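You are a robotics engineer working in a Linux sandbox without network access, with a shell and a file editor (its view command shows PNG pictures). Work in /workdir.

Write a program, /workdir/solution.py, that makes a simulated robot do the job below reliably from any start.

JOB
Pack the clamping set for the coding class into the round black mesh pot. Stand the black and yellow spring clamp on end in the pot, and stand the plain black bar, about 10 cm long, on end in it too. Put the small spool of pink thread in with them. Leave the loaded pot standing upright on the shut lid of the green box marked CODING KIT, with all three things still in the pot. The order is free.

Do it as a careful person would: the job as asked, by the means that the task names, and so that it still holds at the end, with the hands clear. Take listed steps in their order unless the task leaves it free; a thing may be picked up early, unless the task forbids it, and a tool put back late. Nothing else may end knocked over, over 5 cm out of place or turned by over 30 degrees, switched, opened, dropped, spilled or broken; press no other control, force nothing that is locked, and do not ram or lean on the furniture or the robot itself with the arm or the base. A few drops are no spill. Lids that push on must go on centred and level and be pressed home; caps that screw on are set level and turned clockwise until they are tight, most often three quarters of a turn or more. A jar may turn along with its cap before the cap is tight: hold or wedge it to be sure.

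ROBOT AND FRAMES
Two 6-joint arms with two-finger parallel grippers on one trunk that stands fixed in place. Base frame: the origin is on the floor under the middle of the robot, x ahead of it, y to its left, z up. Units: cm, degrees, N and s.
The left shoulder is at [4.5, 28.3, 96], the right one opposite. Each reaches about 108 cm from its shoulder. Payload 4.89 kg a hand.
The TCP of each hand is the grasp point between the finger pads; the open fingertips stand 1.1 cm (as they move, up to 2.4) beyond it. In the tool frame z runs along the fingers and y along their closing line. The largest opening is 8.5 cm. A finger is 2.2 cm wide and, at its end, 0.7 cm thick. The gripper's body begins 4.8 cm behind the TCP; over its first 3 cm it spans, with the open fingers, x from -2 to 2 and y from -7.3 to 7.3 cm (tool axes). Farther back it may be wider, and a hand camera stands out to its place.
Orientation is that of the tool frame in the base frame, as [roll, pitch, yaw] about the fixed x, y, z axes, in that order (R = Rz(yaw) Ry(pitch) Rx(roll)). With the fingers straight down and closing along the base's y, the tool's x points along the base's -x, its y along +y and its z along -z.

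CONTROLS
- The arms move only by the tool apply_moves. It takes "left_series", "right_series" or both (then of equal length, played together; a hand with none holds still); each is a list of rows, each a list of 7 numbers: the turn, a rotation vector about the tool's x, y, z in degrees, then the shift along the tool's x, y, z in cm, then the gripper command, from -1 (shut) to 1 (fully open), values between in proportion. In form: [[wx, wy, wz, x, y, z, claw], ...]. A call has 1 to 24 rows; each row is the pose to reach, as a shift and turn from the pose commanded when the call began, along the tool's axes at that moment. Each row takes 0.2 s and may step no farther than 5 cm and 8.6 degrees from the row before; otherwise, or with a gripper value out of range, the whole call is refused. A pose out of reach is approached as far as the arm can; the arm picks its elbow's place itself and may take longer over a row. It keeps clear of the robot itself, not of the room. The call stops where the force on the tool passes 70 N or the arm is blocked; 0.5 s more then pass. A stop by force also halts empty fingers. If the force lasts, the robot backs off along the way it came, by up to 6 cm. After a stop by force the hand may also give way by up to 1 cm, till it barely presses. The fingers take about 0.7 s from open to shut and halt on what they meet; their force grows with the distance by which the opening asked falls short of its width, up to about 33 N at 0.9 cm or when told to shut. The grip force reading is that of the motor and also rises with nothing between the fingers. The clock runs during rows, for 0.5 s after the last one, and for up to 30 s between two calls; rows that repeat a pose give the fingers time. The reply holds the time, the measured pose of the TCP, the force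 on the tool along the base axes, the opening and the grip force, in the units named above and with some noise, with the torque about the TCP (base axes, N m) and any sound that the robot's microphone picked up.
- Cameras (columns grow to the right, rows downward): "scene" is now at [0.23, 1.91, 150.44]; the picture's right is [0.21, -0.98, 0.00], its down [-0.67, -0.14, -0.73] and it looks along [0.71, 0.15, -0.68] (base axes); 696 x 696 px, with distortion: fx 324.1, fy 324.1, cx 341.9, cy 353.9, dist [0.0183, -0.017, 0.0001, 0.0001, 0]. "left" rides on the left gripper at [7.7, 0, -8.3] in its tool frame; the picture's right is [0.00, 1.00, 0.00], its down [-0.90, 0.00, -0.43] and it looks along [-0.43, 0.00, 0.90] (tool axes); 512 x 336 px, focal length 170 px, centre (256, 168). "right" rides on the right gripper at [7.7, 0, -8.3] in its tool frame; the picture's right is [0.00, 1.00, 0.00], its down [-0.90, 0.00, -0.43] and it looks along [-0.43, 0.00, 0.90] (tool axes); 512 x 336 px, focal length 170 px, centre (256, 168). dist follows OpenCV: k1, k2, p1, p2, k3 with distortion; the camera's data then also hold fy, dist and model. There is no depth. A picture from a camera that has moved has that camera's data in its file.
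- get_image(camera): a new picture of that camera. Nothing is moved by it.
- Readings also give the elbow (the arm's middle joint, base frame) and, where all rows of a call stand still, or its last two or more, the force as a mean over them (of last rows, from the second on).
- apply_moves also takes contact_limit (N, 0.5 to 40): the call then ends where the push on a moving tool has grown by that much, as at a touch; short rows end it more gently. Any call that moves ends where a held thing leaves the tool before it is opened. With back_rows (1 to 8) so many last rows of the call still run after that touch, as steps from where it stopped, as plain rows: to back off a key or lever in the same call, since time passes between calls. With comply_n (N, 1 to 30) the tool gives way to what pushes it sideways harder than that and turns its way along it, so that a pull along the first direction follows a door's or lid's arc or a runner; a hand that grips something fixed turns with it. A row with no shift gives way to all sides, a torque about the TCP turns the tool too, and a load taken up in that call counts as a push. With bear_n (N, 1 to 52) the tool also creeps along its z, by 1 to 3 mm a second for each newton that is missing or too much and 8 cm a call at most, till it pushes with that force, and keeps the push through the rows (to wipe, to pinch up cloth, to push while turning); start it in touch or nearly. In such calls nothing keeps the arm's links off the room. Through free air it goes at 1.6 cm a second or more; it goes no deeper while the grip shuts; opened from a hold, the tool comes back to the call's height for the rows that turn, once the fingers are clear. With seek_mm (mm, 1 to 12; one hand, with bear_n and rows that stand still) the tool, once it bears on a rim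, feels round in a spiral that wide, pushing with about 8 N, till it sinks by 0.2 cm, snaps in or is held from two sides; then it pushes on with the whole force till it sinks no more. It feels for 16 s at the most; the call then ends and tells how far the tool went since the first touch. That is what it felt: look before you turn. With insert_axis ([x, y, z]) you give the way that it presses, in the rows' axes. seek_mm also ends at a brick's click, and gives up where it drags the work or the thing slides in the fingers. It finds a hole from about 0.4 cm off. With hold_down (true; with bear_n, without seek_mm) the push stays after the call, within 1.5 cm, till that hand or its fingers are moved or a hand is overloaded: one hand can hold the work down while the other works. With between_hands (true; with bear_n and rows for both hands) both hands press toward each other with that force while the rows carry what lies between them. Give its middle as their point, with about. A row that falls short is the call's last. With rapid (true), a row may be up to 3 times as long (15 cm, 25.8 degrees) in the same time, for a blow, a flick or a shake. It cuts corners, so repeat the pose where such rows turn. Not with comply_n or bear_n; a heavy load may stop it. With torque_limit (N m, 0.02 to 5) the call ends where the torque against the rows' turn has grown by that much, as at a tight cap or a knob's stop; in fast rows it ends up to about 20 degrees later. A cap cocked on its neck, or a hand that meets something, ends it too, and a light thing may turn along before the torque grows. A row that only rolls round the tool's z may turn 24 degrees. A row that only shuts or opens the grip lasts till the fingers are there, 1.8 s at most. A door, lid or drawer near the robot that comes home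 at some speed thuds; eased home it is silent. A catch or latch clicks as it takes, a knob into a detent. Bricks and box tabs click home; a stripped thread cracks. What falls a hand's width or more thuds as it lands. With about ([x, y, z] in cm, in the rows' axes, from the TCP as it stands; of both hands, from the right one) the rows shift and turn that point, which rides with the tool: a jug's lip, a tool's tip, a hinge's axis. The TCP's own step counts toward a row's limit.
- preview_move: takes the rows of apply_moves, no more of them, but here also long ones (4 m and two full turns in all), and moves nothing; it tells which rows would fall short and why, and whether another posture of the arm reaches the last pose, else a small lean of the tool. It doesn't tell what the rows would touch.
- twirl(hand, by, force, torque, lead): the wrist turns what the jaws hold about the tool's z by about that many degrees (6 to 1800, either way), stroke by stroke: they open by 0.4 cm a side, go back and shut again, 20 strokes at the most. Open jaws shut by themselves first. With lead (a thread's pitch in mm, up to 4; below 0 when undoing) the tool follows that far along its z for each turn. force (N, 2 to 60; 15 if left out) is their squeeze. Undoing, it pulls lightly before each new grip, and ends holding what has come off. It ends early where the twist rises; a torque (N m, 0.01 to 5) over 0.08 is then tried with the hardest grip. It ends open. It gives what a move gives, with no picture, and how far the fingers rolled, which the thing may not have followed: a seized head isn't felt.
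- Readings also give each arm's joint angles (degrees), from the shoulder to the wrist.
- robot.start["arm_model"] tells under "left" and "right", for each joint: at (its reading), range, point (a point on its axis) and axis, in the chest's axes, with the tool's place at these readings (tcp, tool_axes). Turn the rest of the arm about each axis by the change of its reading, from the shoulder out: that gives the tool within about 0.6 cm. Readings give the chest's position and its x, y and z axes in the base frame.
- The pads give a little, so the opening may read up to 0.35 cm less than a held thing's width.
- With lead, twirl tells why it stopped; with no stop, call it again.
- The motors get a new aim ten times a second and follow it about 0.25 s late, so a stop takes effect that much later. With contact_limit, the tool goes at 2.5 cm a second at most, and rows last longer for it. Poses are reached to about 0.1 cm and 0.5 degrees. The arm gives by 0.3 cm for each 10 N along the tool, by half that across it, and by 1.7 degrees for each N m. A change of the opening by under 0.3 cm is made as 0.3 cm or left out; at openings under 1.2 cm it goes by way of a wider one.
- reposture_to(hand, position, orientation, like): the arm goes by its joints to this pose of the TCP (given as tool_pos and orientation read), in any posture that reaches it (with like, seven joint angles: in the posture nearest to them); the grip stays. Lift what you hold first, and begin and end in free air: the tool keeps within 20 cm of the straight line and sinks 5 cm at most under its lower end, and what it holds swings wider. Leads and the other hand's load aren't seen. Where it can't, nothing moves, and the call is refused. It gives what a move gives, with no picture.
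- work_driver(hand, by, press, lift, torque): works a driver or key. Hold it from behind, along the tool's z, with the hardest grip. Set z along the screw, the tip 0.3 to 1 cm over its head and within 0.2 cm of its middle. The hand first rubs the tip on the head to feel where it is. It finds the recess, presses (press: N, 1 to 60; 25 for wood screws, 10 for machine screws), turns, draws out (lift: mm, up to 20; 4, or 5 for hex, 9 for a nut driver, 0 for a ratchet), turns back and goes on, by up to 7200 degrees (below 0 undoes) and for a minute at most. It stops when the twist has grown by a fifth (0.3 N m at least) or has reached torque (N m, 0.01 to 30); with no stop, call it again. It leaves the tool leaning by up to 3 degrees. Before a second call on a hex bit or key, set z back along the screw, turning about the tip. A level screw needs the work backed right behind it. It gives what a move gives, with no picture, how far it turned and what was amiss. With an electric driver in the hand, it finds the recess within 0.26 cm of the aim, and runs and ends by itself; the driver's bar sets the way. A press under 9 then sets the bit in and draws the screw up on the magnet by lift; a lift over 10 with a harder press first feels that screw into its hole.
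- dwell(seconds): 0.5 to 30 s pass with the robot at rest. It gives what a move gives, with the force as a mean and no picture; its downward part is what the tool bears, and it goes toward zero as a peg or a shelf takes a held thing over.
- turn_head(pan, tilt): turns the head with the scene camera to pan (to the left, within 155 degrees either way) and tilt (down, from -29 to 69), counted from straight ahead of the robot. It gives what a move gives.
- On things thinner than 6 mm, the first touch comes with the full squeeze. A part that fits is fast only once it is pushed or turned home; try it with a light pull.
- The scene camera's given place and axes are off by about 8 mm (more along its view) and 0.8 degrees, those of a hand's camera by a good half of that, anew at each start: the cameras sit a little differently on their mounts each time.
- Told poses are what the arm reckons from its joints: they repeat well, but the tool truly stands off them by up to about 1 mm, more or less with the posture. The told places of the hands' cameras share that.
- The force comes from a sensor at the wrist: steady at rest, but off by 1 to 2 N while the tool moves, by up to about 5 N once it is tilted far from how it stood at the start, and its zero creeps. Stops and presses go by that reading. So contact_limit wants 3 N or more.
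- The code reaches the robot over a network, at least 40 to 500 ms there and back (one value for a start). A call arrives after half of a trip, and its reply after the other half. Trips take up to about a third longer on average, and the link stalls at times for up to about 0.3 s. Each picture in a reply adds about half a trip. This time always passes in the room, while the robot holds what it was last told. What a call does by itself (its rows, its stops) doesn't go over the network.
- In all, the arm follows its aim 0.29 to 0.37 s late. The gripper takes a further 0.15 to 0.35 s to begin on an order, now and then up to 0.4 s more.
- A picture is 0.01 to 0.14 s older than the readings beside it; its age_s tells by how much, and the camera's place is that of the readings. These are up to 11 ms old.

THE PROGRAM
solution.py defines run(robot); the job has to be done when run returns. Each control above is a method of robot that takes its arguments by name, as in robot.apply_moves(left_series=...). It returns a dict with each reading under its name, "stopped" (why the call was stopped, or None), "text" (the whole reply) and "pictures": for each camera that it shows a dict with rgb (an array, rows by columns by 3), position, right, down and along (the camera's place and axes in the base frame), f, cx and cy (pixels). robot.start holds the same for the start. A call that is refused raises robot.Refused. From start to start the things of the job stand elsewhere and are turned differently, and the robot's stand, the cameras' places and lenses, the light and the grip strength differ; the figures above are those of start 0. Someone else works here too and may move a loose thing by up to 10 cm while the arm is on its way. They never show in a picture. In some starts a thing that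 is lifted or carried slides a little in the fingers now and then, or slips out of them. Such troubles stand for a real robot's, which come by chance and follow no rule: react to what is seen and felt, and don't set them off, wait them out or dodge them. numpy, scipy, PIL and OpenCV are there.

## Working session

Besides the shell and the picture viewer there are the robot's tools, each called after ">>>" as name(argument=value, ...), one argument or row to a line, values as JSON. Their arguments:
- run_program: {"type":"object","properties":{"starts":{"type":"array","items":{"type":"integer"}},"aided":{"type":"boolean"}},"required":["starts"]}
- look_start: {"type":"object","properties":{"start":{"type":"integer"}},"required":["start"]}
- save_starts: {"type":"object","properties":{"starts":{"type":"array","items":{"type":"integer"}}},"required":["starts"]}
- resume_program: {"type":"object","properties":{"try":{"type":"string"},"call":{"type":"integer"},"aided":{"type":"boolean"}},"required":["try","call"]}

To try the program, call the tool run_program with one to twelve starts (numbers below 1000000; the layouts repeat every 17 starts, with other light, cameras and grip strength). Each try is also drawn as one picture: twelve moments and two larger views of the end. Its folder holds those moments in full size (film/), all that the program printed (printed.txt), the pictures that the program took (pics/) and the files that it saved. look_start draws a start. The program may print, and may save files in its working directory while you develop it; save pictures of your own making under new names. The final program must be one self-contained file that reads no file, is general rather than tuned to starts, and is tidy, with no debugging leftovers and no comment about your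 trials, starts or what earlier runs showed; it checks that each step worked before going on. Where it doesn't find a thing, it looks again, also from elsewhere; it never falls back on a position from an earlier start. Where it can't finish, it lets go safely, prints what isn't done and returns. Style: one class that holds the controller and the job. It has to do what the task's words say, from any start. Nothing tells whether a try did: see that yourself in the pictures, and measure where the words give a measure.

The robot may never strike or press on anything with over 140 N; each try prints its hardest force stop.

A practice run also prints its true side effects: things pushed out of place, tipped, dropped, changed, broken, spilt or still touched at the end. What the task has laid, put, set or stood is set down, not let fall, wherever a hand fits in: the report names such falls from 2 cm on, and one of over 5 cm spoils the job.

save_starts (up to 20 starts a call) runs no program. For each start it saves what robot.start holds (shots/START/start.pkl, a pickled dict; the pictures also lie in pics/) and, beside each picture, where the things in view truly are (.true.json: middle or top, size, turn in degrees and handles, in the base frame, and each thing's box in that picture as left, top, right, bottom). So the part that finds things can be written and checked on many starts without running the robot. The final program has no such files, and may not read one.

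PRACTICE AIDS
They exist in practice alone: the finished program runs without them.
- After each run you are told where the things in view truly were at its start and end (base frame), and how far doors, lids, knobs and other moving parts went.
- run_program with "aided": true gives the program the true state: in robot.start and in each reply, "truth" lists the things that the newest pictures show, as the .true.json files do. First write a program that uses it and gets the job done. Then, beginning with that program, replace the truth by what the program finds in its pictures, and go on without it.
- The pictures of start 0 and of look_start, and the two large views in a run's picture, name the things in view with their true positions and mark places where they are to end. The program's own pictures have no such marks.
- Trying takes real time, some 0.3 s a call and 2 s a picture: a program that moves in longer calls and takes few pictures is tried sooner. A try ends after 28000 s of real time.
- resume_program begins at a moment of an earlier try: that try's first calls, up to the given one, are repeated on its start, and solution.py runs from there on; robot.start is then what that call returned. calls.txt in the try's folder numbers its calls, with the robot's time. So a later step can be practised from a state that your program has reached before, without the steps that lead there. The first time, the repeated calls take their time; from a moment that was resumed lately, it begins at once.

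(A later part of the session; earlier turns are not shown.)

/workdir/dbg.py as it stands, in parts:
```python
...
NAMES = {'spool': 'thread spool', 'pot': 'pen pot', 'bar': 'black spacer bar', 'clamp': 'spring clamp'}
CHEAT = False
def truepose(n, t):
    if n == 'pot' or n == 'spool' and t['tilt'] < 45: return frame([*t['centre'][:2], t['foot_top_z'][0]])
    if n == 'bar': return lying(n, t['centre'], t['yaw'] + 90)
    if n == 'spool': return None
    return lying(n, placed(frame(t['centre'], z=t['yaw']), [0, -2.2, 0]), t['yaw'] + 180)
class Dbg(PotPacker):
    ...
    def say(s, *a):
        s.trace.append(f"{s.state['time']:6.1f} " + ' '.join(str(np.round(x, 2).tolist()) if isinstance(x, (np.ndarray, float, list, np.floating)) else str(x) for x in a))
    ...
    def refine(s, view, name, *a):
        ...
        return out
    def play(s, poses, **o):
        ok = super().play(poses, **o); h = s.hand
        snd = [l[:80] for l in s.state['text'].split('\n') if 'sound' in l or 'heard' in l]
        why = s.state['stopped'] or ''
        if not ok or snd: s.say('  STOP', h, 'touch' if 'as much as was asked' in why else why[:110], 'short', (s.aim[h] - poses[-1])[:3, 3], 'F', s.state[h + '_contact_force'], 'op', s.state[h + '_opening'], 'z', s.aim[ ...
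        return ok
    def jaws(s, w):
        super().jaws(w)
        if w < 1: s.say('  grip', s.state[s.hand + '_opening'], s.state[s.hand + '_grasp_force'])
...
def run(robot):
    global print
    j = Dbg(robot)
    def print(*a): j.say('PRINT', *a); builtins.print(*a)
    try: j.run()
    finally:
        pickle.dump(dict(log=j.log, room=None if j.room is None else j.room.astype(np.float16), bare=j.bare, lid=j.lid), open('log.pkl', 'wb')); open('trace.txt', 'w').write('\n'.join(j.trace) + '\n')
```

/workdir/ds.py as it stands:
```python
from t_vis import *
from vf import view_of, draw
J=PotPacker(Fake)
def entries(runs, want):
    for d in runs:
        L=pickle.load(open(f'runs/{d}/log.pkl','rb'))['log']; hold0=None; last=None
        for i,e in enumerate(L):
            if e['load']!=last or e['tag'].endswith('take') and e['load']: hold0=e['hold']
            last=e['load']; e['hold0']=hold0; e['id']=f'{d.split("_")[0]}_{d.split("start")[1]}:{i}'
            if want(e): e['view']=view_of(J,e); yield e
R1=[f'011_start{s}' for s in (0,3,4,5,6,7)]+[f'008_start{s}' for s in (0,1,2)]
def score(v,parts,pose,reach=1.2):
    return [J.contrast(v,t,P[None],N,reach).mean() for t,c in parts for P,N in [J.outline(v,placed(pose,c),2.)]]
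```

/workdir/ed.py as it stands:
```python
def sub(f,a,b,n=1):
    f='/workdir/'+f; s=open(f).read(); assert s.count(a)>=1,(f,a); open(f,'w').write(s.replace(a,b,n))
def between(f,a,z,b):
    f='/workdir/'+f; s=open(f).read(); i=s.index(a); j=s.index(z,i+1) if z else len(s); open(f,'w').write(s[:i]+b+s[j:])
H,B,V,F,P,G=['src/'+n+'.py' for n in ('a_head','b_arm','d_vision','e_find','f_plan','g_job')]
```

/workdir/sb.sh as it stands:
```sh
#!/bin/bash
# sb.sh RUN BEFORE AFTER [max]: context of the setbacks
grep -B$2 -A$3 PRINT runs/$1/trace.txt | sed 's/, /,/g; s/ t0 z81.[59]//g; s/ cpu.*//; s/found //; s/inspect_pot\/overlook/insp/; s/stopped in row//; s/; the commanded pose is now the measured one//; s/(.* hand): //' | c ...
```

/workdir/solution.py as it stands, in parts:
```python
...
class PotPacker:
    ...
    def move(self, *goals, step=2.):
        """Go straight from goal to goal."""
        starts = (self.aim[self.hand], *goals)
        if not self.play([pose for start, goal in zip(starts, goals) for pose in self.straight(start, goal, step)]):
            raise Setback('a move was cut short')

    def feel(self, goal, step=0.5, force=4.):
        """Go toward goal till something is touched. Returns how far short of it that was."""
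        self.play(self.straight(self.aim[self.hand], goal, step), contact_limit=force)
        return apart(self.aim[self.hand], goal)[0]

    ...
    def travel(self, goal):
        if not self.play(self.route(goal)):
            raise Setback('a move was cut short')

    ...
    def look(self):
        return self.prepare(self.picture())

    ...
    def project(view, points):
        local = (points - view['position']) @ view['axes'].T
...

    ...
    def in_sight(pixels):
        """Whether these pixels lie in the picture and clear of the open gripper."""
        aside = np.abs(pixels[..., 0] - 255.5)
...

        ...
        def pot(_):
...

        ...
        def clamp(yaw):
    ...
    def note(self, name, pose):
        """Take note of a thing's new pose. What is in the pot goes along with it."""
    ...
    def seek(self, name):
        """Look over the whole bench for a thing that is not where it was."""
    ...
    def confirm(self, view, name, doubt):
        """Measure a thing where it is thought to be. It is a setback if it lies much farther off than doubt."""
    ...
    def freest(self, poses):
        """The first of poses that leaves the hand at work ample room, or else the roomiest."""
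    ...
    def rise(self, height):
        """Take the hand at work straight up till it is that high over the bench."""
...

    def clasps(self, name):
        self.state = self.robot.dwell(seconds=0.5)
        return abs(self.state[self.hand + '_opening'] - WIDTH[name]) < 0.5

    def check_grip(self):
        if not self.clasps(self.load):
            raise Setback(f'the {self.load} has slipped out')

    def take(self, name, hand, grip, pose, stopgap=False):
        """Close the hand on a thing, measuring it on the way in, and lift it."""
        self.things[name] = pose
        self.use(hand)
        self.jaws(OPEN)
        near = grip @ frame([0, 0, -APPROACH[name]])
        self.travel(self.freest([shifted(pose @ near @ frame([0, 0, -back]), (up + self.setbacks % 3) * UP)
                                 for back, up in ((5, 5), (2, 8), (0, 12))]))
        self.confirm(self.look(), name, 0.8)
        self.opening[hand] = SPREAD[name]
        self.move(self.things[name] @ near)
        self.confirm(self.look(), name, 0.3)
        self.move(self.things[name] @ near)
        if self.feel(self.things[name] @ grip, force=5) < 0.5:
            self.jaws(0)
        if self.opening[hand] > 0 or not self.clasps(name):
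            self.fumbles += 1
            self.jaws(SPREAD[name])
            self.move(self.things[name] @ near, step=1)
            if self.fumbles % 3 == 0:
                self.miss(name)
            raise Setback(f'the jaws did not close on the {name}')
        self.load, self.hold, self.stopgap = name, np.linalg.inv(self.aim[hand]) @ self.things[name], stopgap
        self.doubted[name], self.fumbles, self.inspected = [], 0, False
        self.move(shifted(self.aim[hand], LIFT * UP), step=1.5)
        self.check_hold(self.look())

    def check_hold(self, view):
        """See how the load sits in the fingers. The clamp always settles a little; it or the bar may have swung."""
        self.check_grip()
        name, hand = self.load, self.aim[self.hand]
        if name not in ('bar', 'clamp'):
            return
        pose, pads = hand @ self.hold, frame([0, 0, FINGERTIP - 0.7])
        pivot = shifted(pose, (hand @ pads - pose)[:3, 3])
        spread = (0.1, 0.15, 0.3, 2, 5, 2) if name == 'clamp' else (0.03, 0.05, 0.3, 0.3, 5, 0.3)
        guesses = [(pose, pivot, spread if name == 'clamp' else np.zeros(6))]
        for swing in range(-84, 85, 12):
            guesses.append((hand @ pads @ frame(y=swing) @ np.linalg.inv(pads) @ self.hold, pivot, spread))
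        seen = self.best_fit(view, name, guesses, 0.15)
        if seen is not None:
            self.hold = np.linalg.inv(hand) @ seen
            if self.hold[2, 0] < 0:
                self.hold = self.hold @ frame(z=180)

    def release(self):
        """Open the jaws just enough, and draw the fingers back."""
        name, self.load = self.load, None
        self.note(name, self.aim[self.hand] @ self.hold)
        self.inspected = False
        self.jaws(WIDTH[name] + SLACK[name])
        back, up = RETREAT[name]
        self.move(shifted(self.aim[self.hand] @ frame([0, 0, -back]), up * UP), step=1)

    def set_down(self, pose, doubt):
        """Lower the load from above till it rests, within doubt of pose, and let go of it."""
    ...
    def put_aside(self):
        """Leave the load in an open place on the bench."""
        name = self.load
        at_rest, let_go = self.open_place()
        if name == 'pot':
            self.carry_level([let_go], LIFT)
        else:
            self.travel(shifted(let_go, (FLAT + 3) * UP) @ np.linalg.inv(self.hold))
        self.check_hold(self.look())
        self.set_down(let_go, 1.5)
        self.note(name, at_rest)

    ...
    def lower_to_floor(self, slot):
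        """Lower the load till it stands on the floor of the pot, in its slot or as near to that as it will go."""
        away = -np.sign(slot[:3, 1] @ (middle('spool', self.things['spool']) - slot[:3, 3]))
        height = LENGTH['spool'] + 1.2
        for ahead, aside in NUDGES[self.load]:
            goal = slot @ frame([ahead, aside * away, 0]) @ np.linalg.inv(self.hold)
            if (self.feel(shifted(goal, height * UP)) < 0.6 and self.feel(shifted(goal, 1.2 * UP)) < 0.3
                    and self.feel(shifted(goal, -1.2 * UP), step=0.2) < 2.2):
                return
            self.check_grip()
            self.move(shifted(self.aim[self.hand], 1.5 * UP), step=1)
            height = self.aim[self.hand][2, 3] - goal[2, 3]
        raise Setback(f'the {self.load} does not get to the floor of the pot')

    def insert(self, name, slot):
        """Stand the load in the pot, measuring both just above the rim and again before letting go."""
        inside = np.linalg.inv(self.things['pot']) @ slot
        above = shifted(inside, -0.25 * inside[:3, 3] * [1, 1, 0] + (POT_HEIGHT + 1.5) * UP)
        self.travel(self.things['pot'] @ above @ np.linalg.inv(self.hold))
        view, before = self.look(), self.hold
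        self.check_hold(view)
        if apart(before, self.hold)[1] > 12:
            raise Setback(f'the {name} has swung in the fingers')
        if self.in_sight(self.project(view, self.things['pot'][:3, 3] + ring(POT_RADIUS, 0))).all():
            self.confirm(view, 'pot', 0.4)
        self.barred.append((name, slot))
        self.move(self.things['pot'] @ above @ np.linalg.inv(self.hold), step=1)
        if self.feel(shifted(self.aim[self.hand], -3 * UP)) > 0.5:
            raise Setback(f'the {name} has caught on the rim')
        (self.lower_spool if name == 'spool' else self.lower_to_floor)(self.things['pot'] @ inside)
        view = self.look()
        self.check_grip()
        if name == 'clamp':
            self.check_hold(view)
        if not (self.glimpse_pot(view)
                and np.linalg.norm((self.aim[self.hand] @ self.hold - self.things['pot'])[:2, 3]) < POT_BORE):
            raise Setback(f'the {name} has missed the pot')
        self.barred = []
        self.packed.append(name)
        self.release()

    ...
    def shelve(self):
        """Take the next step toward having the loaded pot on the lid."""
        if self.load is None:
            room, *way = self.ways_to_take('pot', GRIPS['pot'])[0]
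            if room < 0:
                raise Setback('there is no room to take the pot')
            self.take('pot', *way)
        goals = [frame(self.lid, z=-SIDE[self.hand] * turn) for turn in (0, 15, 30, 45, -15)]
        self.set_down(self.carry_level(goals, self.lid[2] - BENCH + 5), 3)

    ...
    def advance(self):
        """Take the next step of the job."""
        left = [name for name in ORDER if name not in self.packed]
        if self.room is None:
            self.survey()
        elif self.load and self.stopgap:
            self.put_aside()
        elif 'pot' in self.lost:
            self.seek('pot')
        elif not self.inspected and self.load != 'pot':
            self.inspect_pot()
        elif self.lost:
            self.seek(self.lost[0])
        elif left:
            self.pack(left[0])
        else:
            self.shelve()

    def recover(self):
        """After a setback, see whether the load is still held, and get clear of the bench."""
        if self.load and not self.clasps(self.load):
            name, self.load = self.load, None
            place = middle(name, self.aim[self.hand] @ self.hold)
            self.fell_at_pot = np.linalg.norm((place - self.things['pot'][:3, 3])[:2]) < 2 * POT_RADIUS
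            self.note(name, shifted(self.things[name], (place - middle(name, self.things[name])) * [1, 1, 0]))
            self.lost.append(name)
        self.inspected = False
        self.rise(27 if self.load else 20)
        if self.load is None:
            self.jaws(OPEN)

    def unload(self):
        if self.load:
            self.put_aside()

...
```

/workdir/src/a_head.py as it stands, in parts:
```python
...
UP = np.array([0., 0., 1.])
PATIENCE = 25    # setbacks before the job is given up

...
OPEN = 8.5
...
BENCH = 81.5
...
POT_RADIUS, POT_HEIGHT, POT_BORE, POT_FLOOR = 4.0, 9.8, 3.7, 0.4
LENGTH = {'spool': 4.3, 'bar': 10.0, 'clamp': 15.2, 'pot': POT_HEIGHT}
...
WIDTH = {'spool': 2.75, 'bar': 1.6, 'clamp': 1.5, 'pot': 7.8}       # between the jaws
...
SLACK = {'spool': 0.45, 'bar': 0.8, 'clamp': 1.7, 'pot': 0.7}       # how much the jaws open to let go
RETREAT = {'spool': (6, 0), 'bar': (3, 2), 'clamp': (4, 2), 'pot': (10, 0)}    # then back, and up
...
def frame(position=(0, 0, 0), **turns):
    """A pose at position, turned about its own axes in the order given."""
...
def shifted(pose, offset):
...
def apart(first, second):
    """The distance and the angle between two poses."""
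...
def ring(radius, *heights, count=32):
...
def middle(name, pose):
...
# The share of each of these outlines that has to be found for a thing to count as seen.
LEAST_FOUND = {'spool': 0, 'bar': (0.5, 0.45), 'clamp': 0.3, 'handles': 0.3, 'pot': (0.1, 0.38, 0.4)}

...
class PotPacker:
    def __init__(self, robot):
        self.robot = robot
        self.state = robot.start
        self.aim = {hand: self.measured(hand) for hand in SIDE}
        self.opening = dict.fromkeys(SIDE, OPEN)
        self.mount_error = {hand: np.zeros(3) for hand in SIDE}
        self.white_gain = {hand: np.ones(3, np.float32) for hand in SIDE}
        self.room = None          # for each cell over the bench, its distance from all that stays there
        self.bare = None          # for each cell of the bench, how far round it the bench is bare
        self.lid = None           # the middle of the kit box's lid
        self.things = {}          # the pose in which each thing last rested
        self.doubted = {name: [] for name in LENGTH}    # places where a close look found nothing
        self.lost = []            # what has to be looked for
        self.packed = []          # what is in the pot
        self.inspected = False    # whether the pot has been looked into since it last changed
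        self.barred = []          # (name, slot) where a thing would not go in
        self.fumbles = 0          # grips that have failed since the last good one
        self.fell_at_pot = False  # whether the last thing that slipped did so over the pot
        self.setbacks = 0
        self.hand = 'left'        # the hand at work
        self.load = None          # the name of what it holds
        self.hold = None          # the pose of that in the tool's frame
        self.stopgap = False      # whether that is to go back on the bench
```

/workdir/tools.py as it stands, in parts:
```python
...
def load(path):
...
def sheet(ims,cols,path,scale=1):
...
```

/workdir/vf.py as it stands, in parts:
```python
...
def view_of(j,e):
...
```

View /workdir/v/a.png

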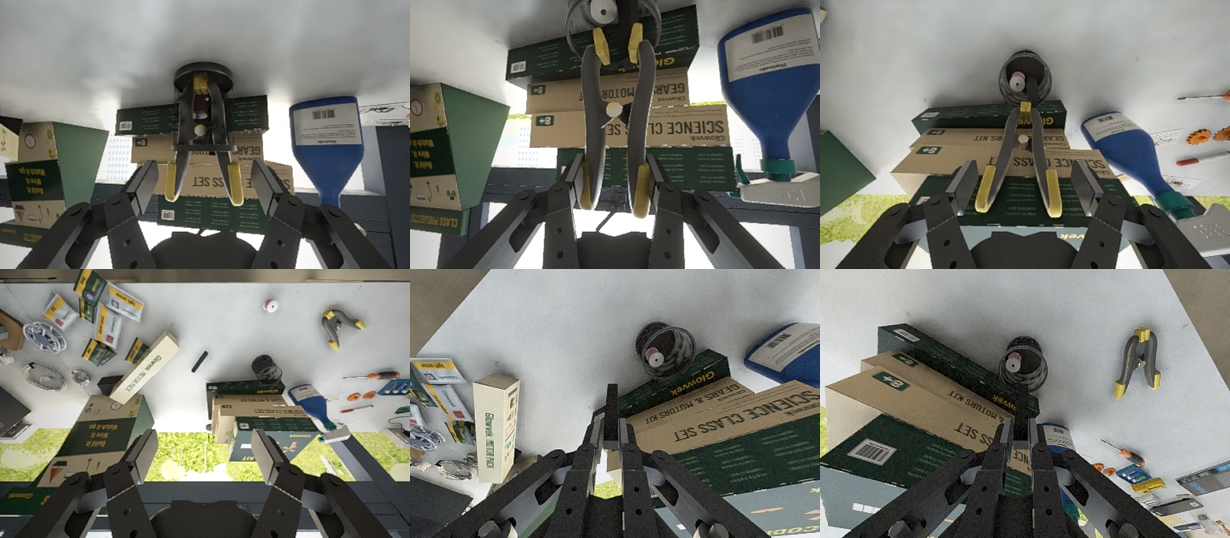

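```bash
cd /workdir && python3 - <<'E'
from ed import *
sub(H,"'pot': (0.1, 0.38, 0.4)}","'pot': (0.1, 0.3, 0.35)}")
sub(H,"""        self.stopgap = False ""","""        self.width = None         # the opening of the jaws on it
        self.stopgap = False """)
sub(G,"""    def clasps(self, name):
        self.state = self.robot.dwell(seconds=0.5)
        return abs(self.state[self.hand + '_opening'] - WIDTH[name]) < 0.5

    def check_grip(self):
        if not self.clasps(self.load):
""","""    def clasps(self):
        self.state = self.robot.dwell(seconds=0.5)
        return abs(self.state[self.hand + '_opening'] - self.width) < 0.5

    def check_grip(self):
        if not self.clasps():
""")
sub(G,"""        if self.feel(self.things[name] @ grip, force=5) < 0.5:
            self.jaws(0)
        if self.opening[hand] > 0 or not self.clasps(name):
""","""        self.width = WIDTH[name]
        if self.feel(self.things[name] @ grip, force=5) < 0.5:
            self.jaws(0)
        if self.opening[hand] > 0 or not self.clasps():
""")
sub(G,"""        if name not in ('bar', 'clamp'):
            return
""","""        if name not in ('bar', 'clamp') or self.width != WIDTH[name]:
            return
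""")
sub(G,"""        self.jaws(WIDTH[name] + SLACK[name])
        back, up = RETREAT[name]
""","""        self.jaws(WIDTH[name] + SLACK[name] if self.width == WIDTH[name] else OPEN)
        back, up = RETREAT[name] if self.width == WIDTH[name] else (0, 6)
""")
sub(G,"self.set_down(let_go, 1.5)","self.set_down(let_go, 2.5)")
between(G,"    def insert(","        self.barred.append",'''    def present(self, pose):
        """Bring the load to beside pose and look at it, and at the pot. Returns whether it is held as before."""
        goal, before = pose @ np.linalg.inv(self.hold), self.hold
        self.travel(self.freest([goal @ frame([0, aside, 0]) for aside in (6, -6, 0)]))
        view = self.look()
        self.check_hold(view)
        if self.in_sight(self.project(view, self.things['pot'][:3, 3] + ring(POT_RADIUS, 0, POT_HEIGHT))).all():
            self.confirm(view, 'pot', 0.4)
        return apart(before, self.hold)[1] < 12

    def insert(self, name, slot):
        """Stand the load in the pot, and see that it is inside before letting go."""
        inside = np.linalg.inv(self.things['pot']) @ slot
        above = shifted(inside, -0.25 * inside[:3, 3] * [1, 1, 0] + (POT_HEIGHT + 1.5) * UP)
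        if not self.present(self.things['pot'] @ above):
            self.setbacks += 1
            return
''')
sub(G,"""        height = LENGTH['spool'] + 1.2
""","""        height, doubt = LENGTH['spool'] + 1.2, 2.2 if self.load == 'bar' else 1.2
""")
sub(G,"""self.feel(shifted(goal, 1.2 * UP)) < 0.3
                    and self.feel(shifted(goal, -1.2 * UP), step=0.2) < 2.2):""","""self.feel(shifted(goal, doubt * UP)) < 0.3
                    and self.feel(shifted(goal, -1.2 * UP), step=0.2) < doubt + 1):""")
sub(G,"self.lid[2] - BENCH + 5), 3)","self.lid[2] - BENCH + 3.5), 2.5)")
sub(G,"""        elif self.load and self.stopgap:
            self.put_aside()
        elif 'pot' in self.lost:
            self.seek('pot')
""","""        elif 'pot' in self.lost:
            self.seek('pot')
        elif self.load and self.stopgap:
            self.put_aside()
""")
between(G,"    def recover(","    def unload(",'''    def follow_slip(self):
        """Take note that the load has fallen."""
        name, self.load = self.load, None
        place = middle(name, self.aim[self.hand] @ self.hold)
        self.fell_at_pot = np.linalg.norm((place - self.things['pot'][:3, 3])[:2]) < 2 * POT_RADIUS
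        self.note(name, shifted(self.things[name], (place - middle(name, self.things[name])) * [1, 1, 0]))
        self.lost.append(name)

    def follow_pot(self):
        """The pot has slipped. If it had not far to fall it stands there; else the fingers may have caught the clamp."""
        pose = self.aim[self.hand] @ self.hold
        ground = self.lid[2] if pose[2, 3] > self.lid[2] - 1 else BENCH
        self.note('pot', shifted(pose, (ground - pose[2, 3]) * UP))
        if pose[2, 3] < ground + 6:
            seen = self.refine(self.look(), 'pot', 0.8)
            if seen is not None and apart(seen, self.things['pot'])[0] < 3:
                self.hold = np.linalg.inv(self.aim[self.hand]) @ seen
                return self.release()
        self.note('pot', shifted(pose, (BENCH - pose[2, 3]) * UP))
        self.follow_slip()
        if 'clamp' in self.packed and self.state[self.hand + '_opening'] > 1:
            self.packed.remove('clamp')
            self.load, self.hold, self.stopgap = 'clamp', self.hold @ frame([0, 0, -4.8]), True
            self.width = self.state[self.hand + '_opening']
            self.move(shifted(self.aim[self.hand], 6 * UP))

    def recover(self):
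        """After a setback, see whether the load is still held, and get clear of the bench."""
        if self.load and not self.clasps():
            self.follow_pot() if self.load == 'pot' else self.follow_slip()
        self.inspected = False
        self.rise(27 if self.load else 20)
        if self.load is None:
            self.jaws(OPEN)

''')
sub('dbg.py',"""    def play(s, poses, **o):
""","""    way, dropped = 0, not DROP
    def play(s, poses, **o):
        if s.load == 'pot' and not s.stopgap and not s.dropped:
            D = DROP[int(abs(s.robot.start['left_tool_pos'][0] * 100 + s.robot.start['right_tool_pos'][1] * 100)) % len(DROP)]
            for k, (a, b) in enumerate(zip([s.aim[s.hand]] + poses, poses)):
                s.way += apart(a, b)[0]
                if s.way > D:
                    s.dropped = True; super().play(poses[:k]); s.opening[s.hand] = 8.35; super().play(poses[k:k + 2]); s.jaws(0)
                    builtins.print('DROP', D, np.round((s.aim[s.hand] @ s.hold)[:3, 3]).tolist(), s.state[s.hand + '_opening']); s.say('PRINT DROP', D); return False
""")
sub('dbg.py',"CHEAT = False\n","CHEAT = False\nDROP = []\n")
sub('dbg.py',"""    def print(*a): j.say('PRINT', *a); builtins.print(*a)
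    try: j.run()
    finally:
""","""    said = []
    def print(*a):
        j.say('PRINT', *a); said.append(a[0].replace('Setback: ', '').replace('the ', '').replace('is not where it was', '?').replace('a move was cut short', 'cut'))
    try: j.run()
    finally:
        builtins.print(' '.join(f'{k}x{len(list(g))}'.replace('.x1', '.') for k, g in itertools.groupby(said)))
""")
E
cat > build.sh <<'E'
#!/bin/bash
# build.sh [dbg [drop-list]]
cd /workdir
if [ -z "$1" ]; then cat src/[a-z]_*.py > solution.py
else cat src/[a-y]_*.py dbg.py > solution.py; [ -n "$2" ] && sed -i "s/^DROP = \[\]/DROP = [$2]/" solution.py; fi
python3 -c "import ast;ast.parse(open('solution.py').read())"; wc -l solution.py
E
sed -i 's/^PATIENCE = 25 /PATIENCE = 25 /' src/a_head.py; ./build.sh dbg 6,12,18,26,34,48; sed -i 's/^PATIENCE = 25/PATIENCE = 9/' solution.py
```

```text
1285 solution.py
```

>>> run_program(
  starts=[14,16,1,2,9,15],
  aided=true,
)

```text
start 14: the program ran to its end; ended at 595 s after 282 calls; force stops 0; side effects: none; picture: runs/016_start14/film.png
truly, at the start (base frame, cm): thread spool middle [70.7, -2.0, 83.6], turned -1.0 degrees; pen pot middle [60.3, 3.3, 86.4], turned -27.0 degrees; spring clamp middle [57.5, 38.4, 82.7], turned 10.0 degrees; black spacer bar middle [72.5, -14.2, 82.4], turned -132.0 degrees; kit box middle [97.0, 1.3, 103.4], turned -91.0 degrees
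truly, at the end (base frame, cm): thread spool middle [97.7, -0.4, 109.2], turned -157.0 degrees; pen pot middle [95.9, 0.9, 111.6], turned -38.0 degrees; spring clamp middle [94.3, -1.1, 114.7], turned 172.0 degrees; black spacer bar middle [98.1, 2.4, 112.1], turned 127.0 degrees; kit box middle [97.0, 1.3, 103.4], turned -91.0 degrees
truly, parts that move: spray bottle trigger turns from 0 (shut) to 20 (open) degrees: -0 at the start, -0 to -0 on the way, -0 at the end; science class set lid turns from 0 (shut) to 130 (open) degrees: -0 at the start, -0 to -0 on the way, -0 at the end; coding kit lid turns from 0 (shut) to 130 (open) degrees: -0 at the start, -0 to -0 on the way, -0 at the end; first circuits lid turns from 0 (shut) to 130 (open) degrees: -0 at the start, -0 to -0 on the way, -0 at the end; motors kit lid turns from 0 (shut) to 130 (open) degrees: -0 at the start, -0 to -0 on the way, -0 at the end; middle window handle turns from 0 (shut) to 110 (open) degrees: -0 at the start, -0 to -0 on the way, -0 at the end
DROP 26 [60.0, 3.0, 109.0] 5.55
bar ?. cut. Done.

start 16: the program ran to its end; ended at 567 s after 330 calls; force stops 0; side effects: none; picture: runs/016_start16/film.png
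truly, at the start (base frame, cm): thread spool middle [53.9, -11.6, 83.6], turned -42.0 degrees; pen pot middle [59.8, -2.5, 86.4], turned -73.0 degrees; spring clamp middle [49.3, 33.6, 82.7], turned -159.0 degrees; black spacer bar middle [63.5, -15.8, 82.4], turned 87.0 degrees; kit box middle [87.0, 1.3, 103.4], turned -91.0 degrees
truly, at the end (base frame, cm): thread spool middle [86.3, -0.7, 108.5], turned -36.0 degrees; pen pot middle [86.0, 0.5, 111.6], turned -121.0 degrees; spring clamp middle [85.6, -1.9, 114.7], turned 161.0 degrees; black spacer bar middle [87.9, 2.3, 112.1], turned -137.0 degrees; kit box middle [87.0, 1.3, 103.4], turned -91.0 degrees; lamp pouch middle [40.6, -55.2, 82.3], turned -48.0 degrees; light sensor pouch middle [44.9, -47.0, 82.2], turned -119.0 degrees; beeper pouch middle [46.6, -59.7, 82.2], turned -30.0 degrees; fan pouch middle [47.0, -67.1, 83.6], turned -60.0 degrees; push switch pouch middle [51.2, -55.2, 82.4], turned -34.0 degrees
truly, parts that move: spray bottle trigger turns from 0 (shut) to 20 (open) degrees: -0 at the start, -0 to -0 on the way, -0 at the end; science class set lid turns from 0 (shut) to 130 (open) degrees: -0 at the start, -0 to -0 on the way, -0 at the end; coding kit lid turns from 0 (shut) to 130 (open) degrees: -0 at the start, -0 to -0 on the way, -0 at the end; motors kit lid turns from 0 (shut) to 130 (open) degrees: -0 at the start, -0 to -0 on the way, -0 at the end; first circuits lid turns from 0 (shut) to 130 (open) degrees: -0 at the start, -0 to -0 on the way, -0 at the end; middle window handle turns from 0 (shut) to 110 (open) degrees: -0 at the start, -0 to -0 on the way, -0 at the end
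DROP 34 [67.0, -2.0, 110.0] 5.6
spool ?. there is no way for pot. clamp does not get to floor of pot.x2 Done.

start 1: the program ran to its end; ended at 534 s after 321 calls; force stops 0; side effects: pen pot was dropped, not set down; pen pot was let fall 26 cm into its place; picture: runs/016_start1/film.png
truly, at the start (base frame, cm): thread spool middle [52.0, -18.7, 83.6], turned -100.0 degrees; pen pot middle [69.4, -3.4, 86.4], turned 159.0 degrees; spring clamp middle [60.0, 44.7, 82.7], turned -74.0 degrees; black spacer bar middle [65.5, -20.0, 82.4], turned -149.0 degrees; kit box middle [92.0, 1.3, 103.4], turned -91.0 degrees
truly, at the end (base frame, cm): thread spool middle [68.8, -4.2, 84.3], turned -145.0 degrees; pen pot middle [68.1, -2.2, 86.4], turned 155.0 degrees; spring clamp middle [70.3, -3.7, 91.3], turned 146.0 degrees; black spacer bar middle [69.1, -0.2, 87.0], turned -6.0 degrees; kit box middle [92.0, 1.3, 103.4], turned -91.0 degrees; lamp pouch middle [45.6, -55.2, 82.3], turned -48.0 degrees; light sensor pouch middle [49.9, -47.0, 82.2], turned -119.0 degrees
truly, parts that move: spray bottle trigger turns from 0 (shut) to 20 (open) degrees: -0 at the start, -0 to -0 on the way, -0 at the end; science class set lid turns from 0 (shut) to 130 (open) degrees: -0 at the start, -0 to -0 on the way, -0 at the end; coding kit lid turns from 0 (shut) to 130 (open) degrees: -0 at the start, -0 to -0 on the way, -0 at the end; motors kit lid turns from 0 (shut) to 130 (open) degrees: -0 at the start, -0 to -0 on the way, -0 at the end; first circuits lid turns from 0 (shut) to 130 (open) degrees: -0 at the start, -0 to -0 on the way, -0 at the end
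DROP 26 [69.0, -4.0, 110.0] 0.0
pot ?.x3 cut. clamp ?.x6 Not done: clamp is not in pot; pot does not stand on lid.

start 2: the program ran to its end; ended at 382 s after 230 calls; force stops 0; side effects: pen pot tipped; pen pot was dropped, not set down; pen pot was let fall 31 cm into its place; picture: runs/016_start2/film.png
truly, at the start (base frame, cm): thread spool middle [72.5, 15.7, 83.6], turned 120.0 degrees; pen pot middle [66.8, 3.2, 86.4], turned -1.0 degrees; spring clamp middle [62.8, 49.6, 82.7], turned -129.0 degrees; black spacer bar middle [65.7, -8.3, 82.4], turned 15.0 degrees; kit box middle [97.0, 6.3, 103.4], turned -91.0 degrees
truly, at the end (base frame, cm): thread spool middle [58.6, 35.2, 82.9], turned 6.0 degrees; pen pot middle [77.4, 13.9, 85.5], turned -8.0 degrees; spring clamp middle [59.8, 19.8, 82.7], turned 90.0 degrees; black spacer bar middle [78.1, 24.0, 82.3], turned 14.0 degrees; kit box middle [97.0, 6.3, 103.4], turned -91.0 degrees; lamp pouch middle [50.6, -50.2, 82.3], turned -48.0 degrees
truly, parts that move: science class set lid turns from 0 (shut) to 130 (open) degrees: -0 at the start, -0 to -0 on the way, -0 at the end; coding kit lid turns from 0 (shut) to 130 (open) degrees: -0 at the start, -0 to -0 on the way, -0 at the end; spray bottle trigger turns from 0 (shut) to 20 (open) degrees: -0 at the start, -0 to -0 on the way, -0 at the end; first circuits lid turns from 0 (shut) to 130 (open) degrees: -0 at the start, -0 to -0 on the way, -0 at the end; motors kit lid turns from 0 (shut) to 130 (open) degrees: -0 at the start, -0 to -0 on the way, -0 at the end
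DROP 34 [75.0, 4.0, 112.0] 5.6
there is no way for pot. pot is off its place. pot ?.x3 pot is off its place. pot ?.x3 pot is off its place. Not done: clamp is not in pot; pot does not stand on lid.

start 9: the program ran to its end; ended at 431 s after 232 calls; force stops 0; side effects: pen pot tipped; pen pot was dropped, not set down; pen pot was let fall 29 cm into its place; picture: runs/016_start9/film.png
truly, at the start (base frame, cm): thread spool middle [47.5, -24.5, 83.6], turned -24.0 degrees; pen pot middle [50.0, 7.7, 86.4], turned -157.0 degrees; spring clamp middle [48.7, 40.7, 82.7], turned 42.0 degrees; black spacer bar middle [60.5, -5.2, 82.4], turned 133.0 degrees; kit box middle [87.0, 11.3, 103.4], turned -91.0 degrees; spray bottle trigger middle [79.0, 27.7, 104.0], turned to -0.0 degrees (shut 0.0, open 20.0)
truly, at the end (base frame, cm): thread spool middle [47.9, 19.2, 83.2], turned 14.0 degrees; pen pot middle [47.3, 19.8, 85.4], turned -163.0 degrees; spring clamp middle [64.2, 25.7, 82.7], turned -91.0 degrees; black spacer bar middle [44.9, 28.8, 82.8], turned -152.0 degrees; kit box middle [87.0, 11.3, 103.4], turned -91.0 degrees; lamp pouch middle [40.6, -45.2, 82.3], turned -48.0 degrees; fan pouch middle [47.0, -57.1, 83.6], turned -60.0 degrees; beeper pouch middle [46.6, -49.7, 82.2], turned -30.0 degrees; dial pouch middle [47.0, -59.0, 82.2], turned -52.0 degrees
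truly, parts that move: spray bottle trigger turns from 0 (shut) to 20 (open) degrees: -0 at the start, -0 to -0 on the way, -0 at the end; science class set lid turns from 0 (shut) to 130 (open) degrees: -0 at the start, -0 to -0 on the way, -0 at the end; coding kit lid turns from 0 (shut) to 130 (open) degrees: -0 at the start, -0 to -0 on the way, -0 at the end; first circuits lid turns from 0 (shut) to 130 (open) degrees: -0 at the start, -0 to -0 on the way, -0 at the end; motors kit lid turns from 0 (shut) to 130 (open) degrees: -0 at the start, -0 to -0 on the way, -0 at the end
DROP 34 [58.0, 8.0, 110.0] 5.59
there is no way for pot. pot ?.x9 Not done: clamp is not in pot; pot does not stand on lid.

start 15: the program ran to its end; ended at 523 s after 272 calls; force stops 0; side effects: none; picture: runs/016_start15/film.png
truly, at the start (base frame, cm): thread spool middle [75.6, 9.6, 83.6], turned 40.0 degrees; pen pot middle [73.5, -5.1, 86.4], turned 175.0 degrees; spring clamp middle [68.1, 23.4, 82.7], turned -9.0 degrees; black spacer bar middle [56.9, -4.7, 82.4], turned -99.0 degrees; kit box middle [97.0, 6.3, 103.4], turned -91.0 degrees
truly, at the end (base frame, cm): thread spool middle [96.1, 7.1, 109.2], turned 118.0 degrees; pen pot middle [95.0, 5.4, 111.6], turned -156.0 degrees; spring clamp middle [94.1, 3.1, 114.7], turned -174.0 degrees; black spacer bar middle [96.5, 3.8, 112.1], turned 79.0 degrees; kit box middle [97.0, 6.3, 103.4], turned -91.0 degrees; lamp pouch middle [50.6, -50.2, 82.3], turned -48.0 degrees
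truly, parts that move: science class set lid turns from 0 (shut) to 130 (open) degrees: -0 at the start, -0 to -0 on the way, -0 at the end; motors kit lid turns from 0 (shut) to 130 (open) degrees: -0 at the start, -0 to -0 on the way, -0 at the end; coding kit lid turns from 0 (shut) to 130 (open) degrees: -0 at the start, -0 to -0 on the way, -0 at the end; first circuits lid turns from 0 (shut) to 130 (open) degrees: -0 at the start, -0 to -0 on the way, -0 at the end; spray bottle trigger turns from 0 (shut) to 20 (open) degrees: -0 at the start, -0 to -0 on the way, -0 at the end; middle window handle turns from 0 (shut) to 110 (open) degrees: -0 at the start, -0 to -0 on the way, -0 at the end
DROP 26 [74.0, -5.0, 110.0] 5.59
cut.x2 Done.
```

```bash
cd /workdir; python3 - <<'E'
from ds import *
out=[]
for d,n in (('016_start2',4),('016_start9',4),('016_start1',4)):
    L=pickle.load(open(f'runs/{d}/log.pkl','rb'))['log']
    k=[i for i,e in enumerate(L) if e['load']=='pot'][-1]
    I=[i for i,e in enumerate(L) if i>k and 'overlook' in e['tag'] and 'pen pot' in e['truth']][:n]
    for i in I:
        e=L[i]; v=view_of(J,e); T=e['truth']['pen pot']; c=J.project(v,np.array(T['centre']))
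        im=cv2.resize((255*(v['rgb'][:,:,::-1]/255.)**.7).astype(np.uint8),None,fx=2,fy=2,interpolation=cv2.INTER_CUBIC)
        im=cv2.getRectSubPix(im,(300,300),tuple(float(a)*2 for a in c)); cv2.putText(im,f'{d[9:]}:{i}',(5,18),0,.6,(0,0,255),2); out.append(im)
    print(d,T,[(N[:5],t['centre'],t['tilt'],t['foot_top_z']) for N,t in e['truth'].items() if N in NAMES.values()])
sheet(out,4,'v/a.png')
E
./sb.sh 016_start1 3 0 60 | grep -A30 DROP | sed 's/spool.*//' | head -30
```

```text
016_start2 {'name': 'pen pot', 'centre': [77.4, 13.9, 85.5], 'size': [8.0, 8.0, 9.8], 'yaw': -8.0, 'tilt': 90, 'foot_top_z': [79.9, 91.2]} [('threa', [58.6, 35.2, 82.9], 90, [80.9, 84.9]), ('pen p', [77.4, 13.9, 85.5], 90, [79.9, 91.2]), ('sprin', [59.8, 19.8, 82.7], 2, [81.4, 84.1]), ('black', [78.1, 24.0, 82.3], 90, [81.5, 83.1])]
016_start9 {'name': 'pen pot', 'centre': [47.3, 19.8, 85.4], 'size': [8.0, 8.0, 9.8], 'yaw': -163.0, 'tilt': 91, 'foot_top_z': [80.5, 90.4]} [('threa', [47.9, 19.2, 83.2], 91, [81.3, 85.1]), ('pen p', [47.3, 19.8, 85.4], 91, [80.5, 90.4]), ('sprin', [64.2, 25.7, 82.7], 2, [81.4, 84.1]), ('black', [44.9, 28.8, 82.8], 154, [81.5, 84.1])]
016_start1 {'name': 'pen pot', 'centre': [68.1, -2.2, 86.4], 'size': [8.0, 8.0, 9.8], 'yaw': 155.0, 'tilt': 0, 'foot_top_z': [81.5, 91.3]} [('threa', [68.8, -4.2, 84.3], 15, [81.8, 86.8]), ('pen p', [68.1, -2.2, 86.4], 0, [81.5, 91.3]), ('sprin', [70.3, -3.7, 91.3], 90, [83.5, 99.1]), ('black', [69.1, -0.2, 87.0], 84, [81.9, 92.1])]
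 327.7 PRINT DROP 26
 327.7 PRINT Setback: a move was cut short.
--
 352.1   fit pot 0/2 [0.73,0.57,0.73] m 0.22 moved [1.01,0.0] err [-0.1,-0.17,0.0] 
 352.1   fit 
 352.1   fit clamp 0/7 [0.56,0.0] m 0.17 moved [0.44,35.0] err [-2.84,2.0,-0.97] NONE
 352.1 PRINT Setback: the clamp is not where it was.
--
 379.1 plan clamp right tilt 56.36 slot 0.0
 385.3 PIC 69 take 
 385.3   fit clamp 0/1 [0.47,0.0,0.68] m 0.27 moved [1.74,4.8] err [-23.84,-44.48,-8.6] NONE
 385.3 PRINT Setback: the clamp is not where it was.
--
 412.2 plan clamp right tilt 56.36 slot 0.0
 420.6 PIC 80 take 
 420.6   fit clamp 0/1 [0.56,0.21,0.21] m 0.19 moved [1.12,2.27] err [-14.9,-42.84,-8.6] NONE
 420.6 PRINT Setback: the clamp is not where it was.
--
 449.6 plan clamp right tilt 56.36 slot 0.0
 457.1 PIC 91 take 
 457.1   fit clamp 0/1 [0.75,0.22,0.13] m 0.21 moved [1.97,4.09] err [-16.33,-42.68,-8.6] NONE
 457.1 PRINT Setback: the clamp is not where it was.
--
 485.6 plan clamp right tilt 56.36 slot 0.0
 491.7 PIC 102 take 
 491.7   fit clamp 0/1 [0.67,0.91,0.0] m 0.33 moved [1.06,4.04] err [-20.91,-48.02,-8.6] NONE
 491.7 PRINT Setback: the clamp is not where it was.
--
 518.5 plan clamp right tilt 56.36 slot 0.0
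 527.1 PIC 113 take 
```

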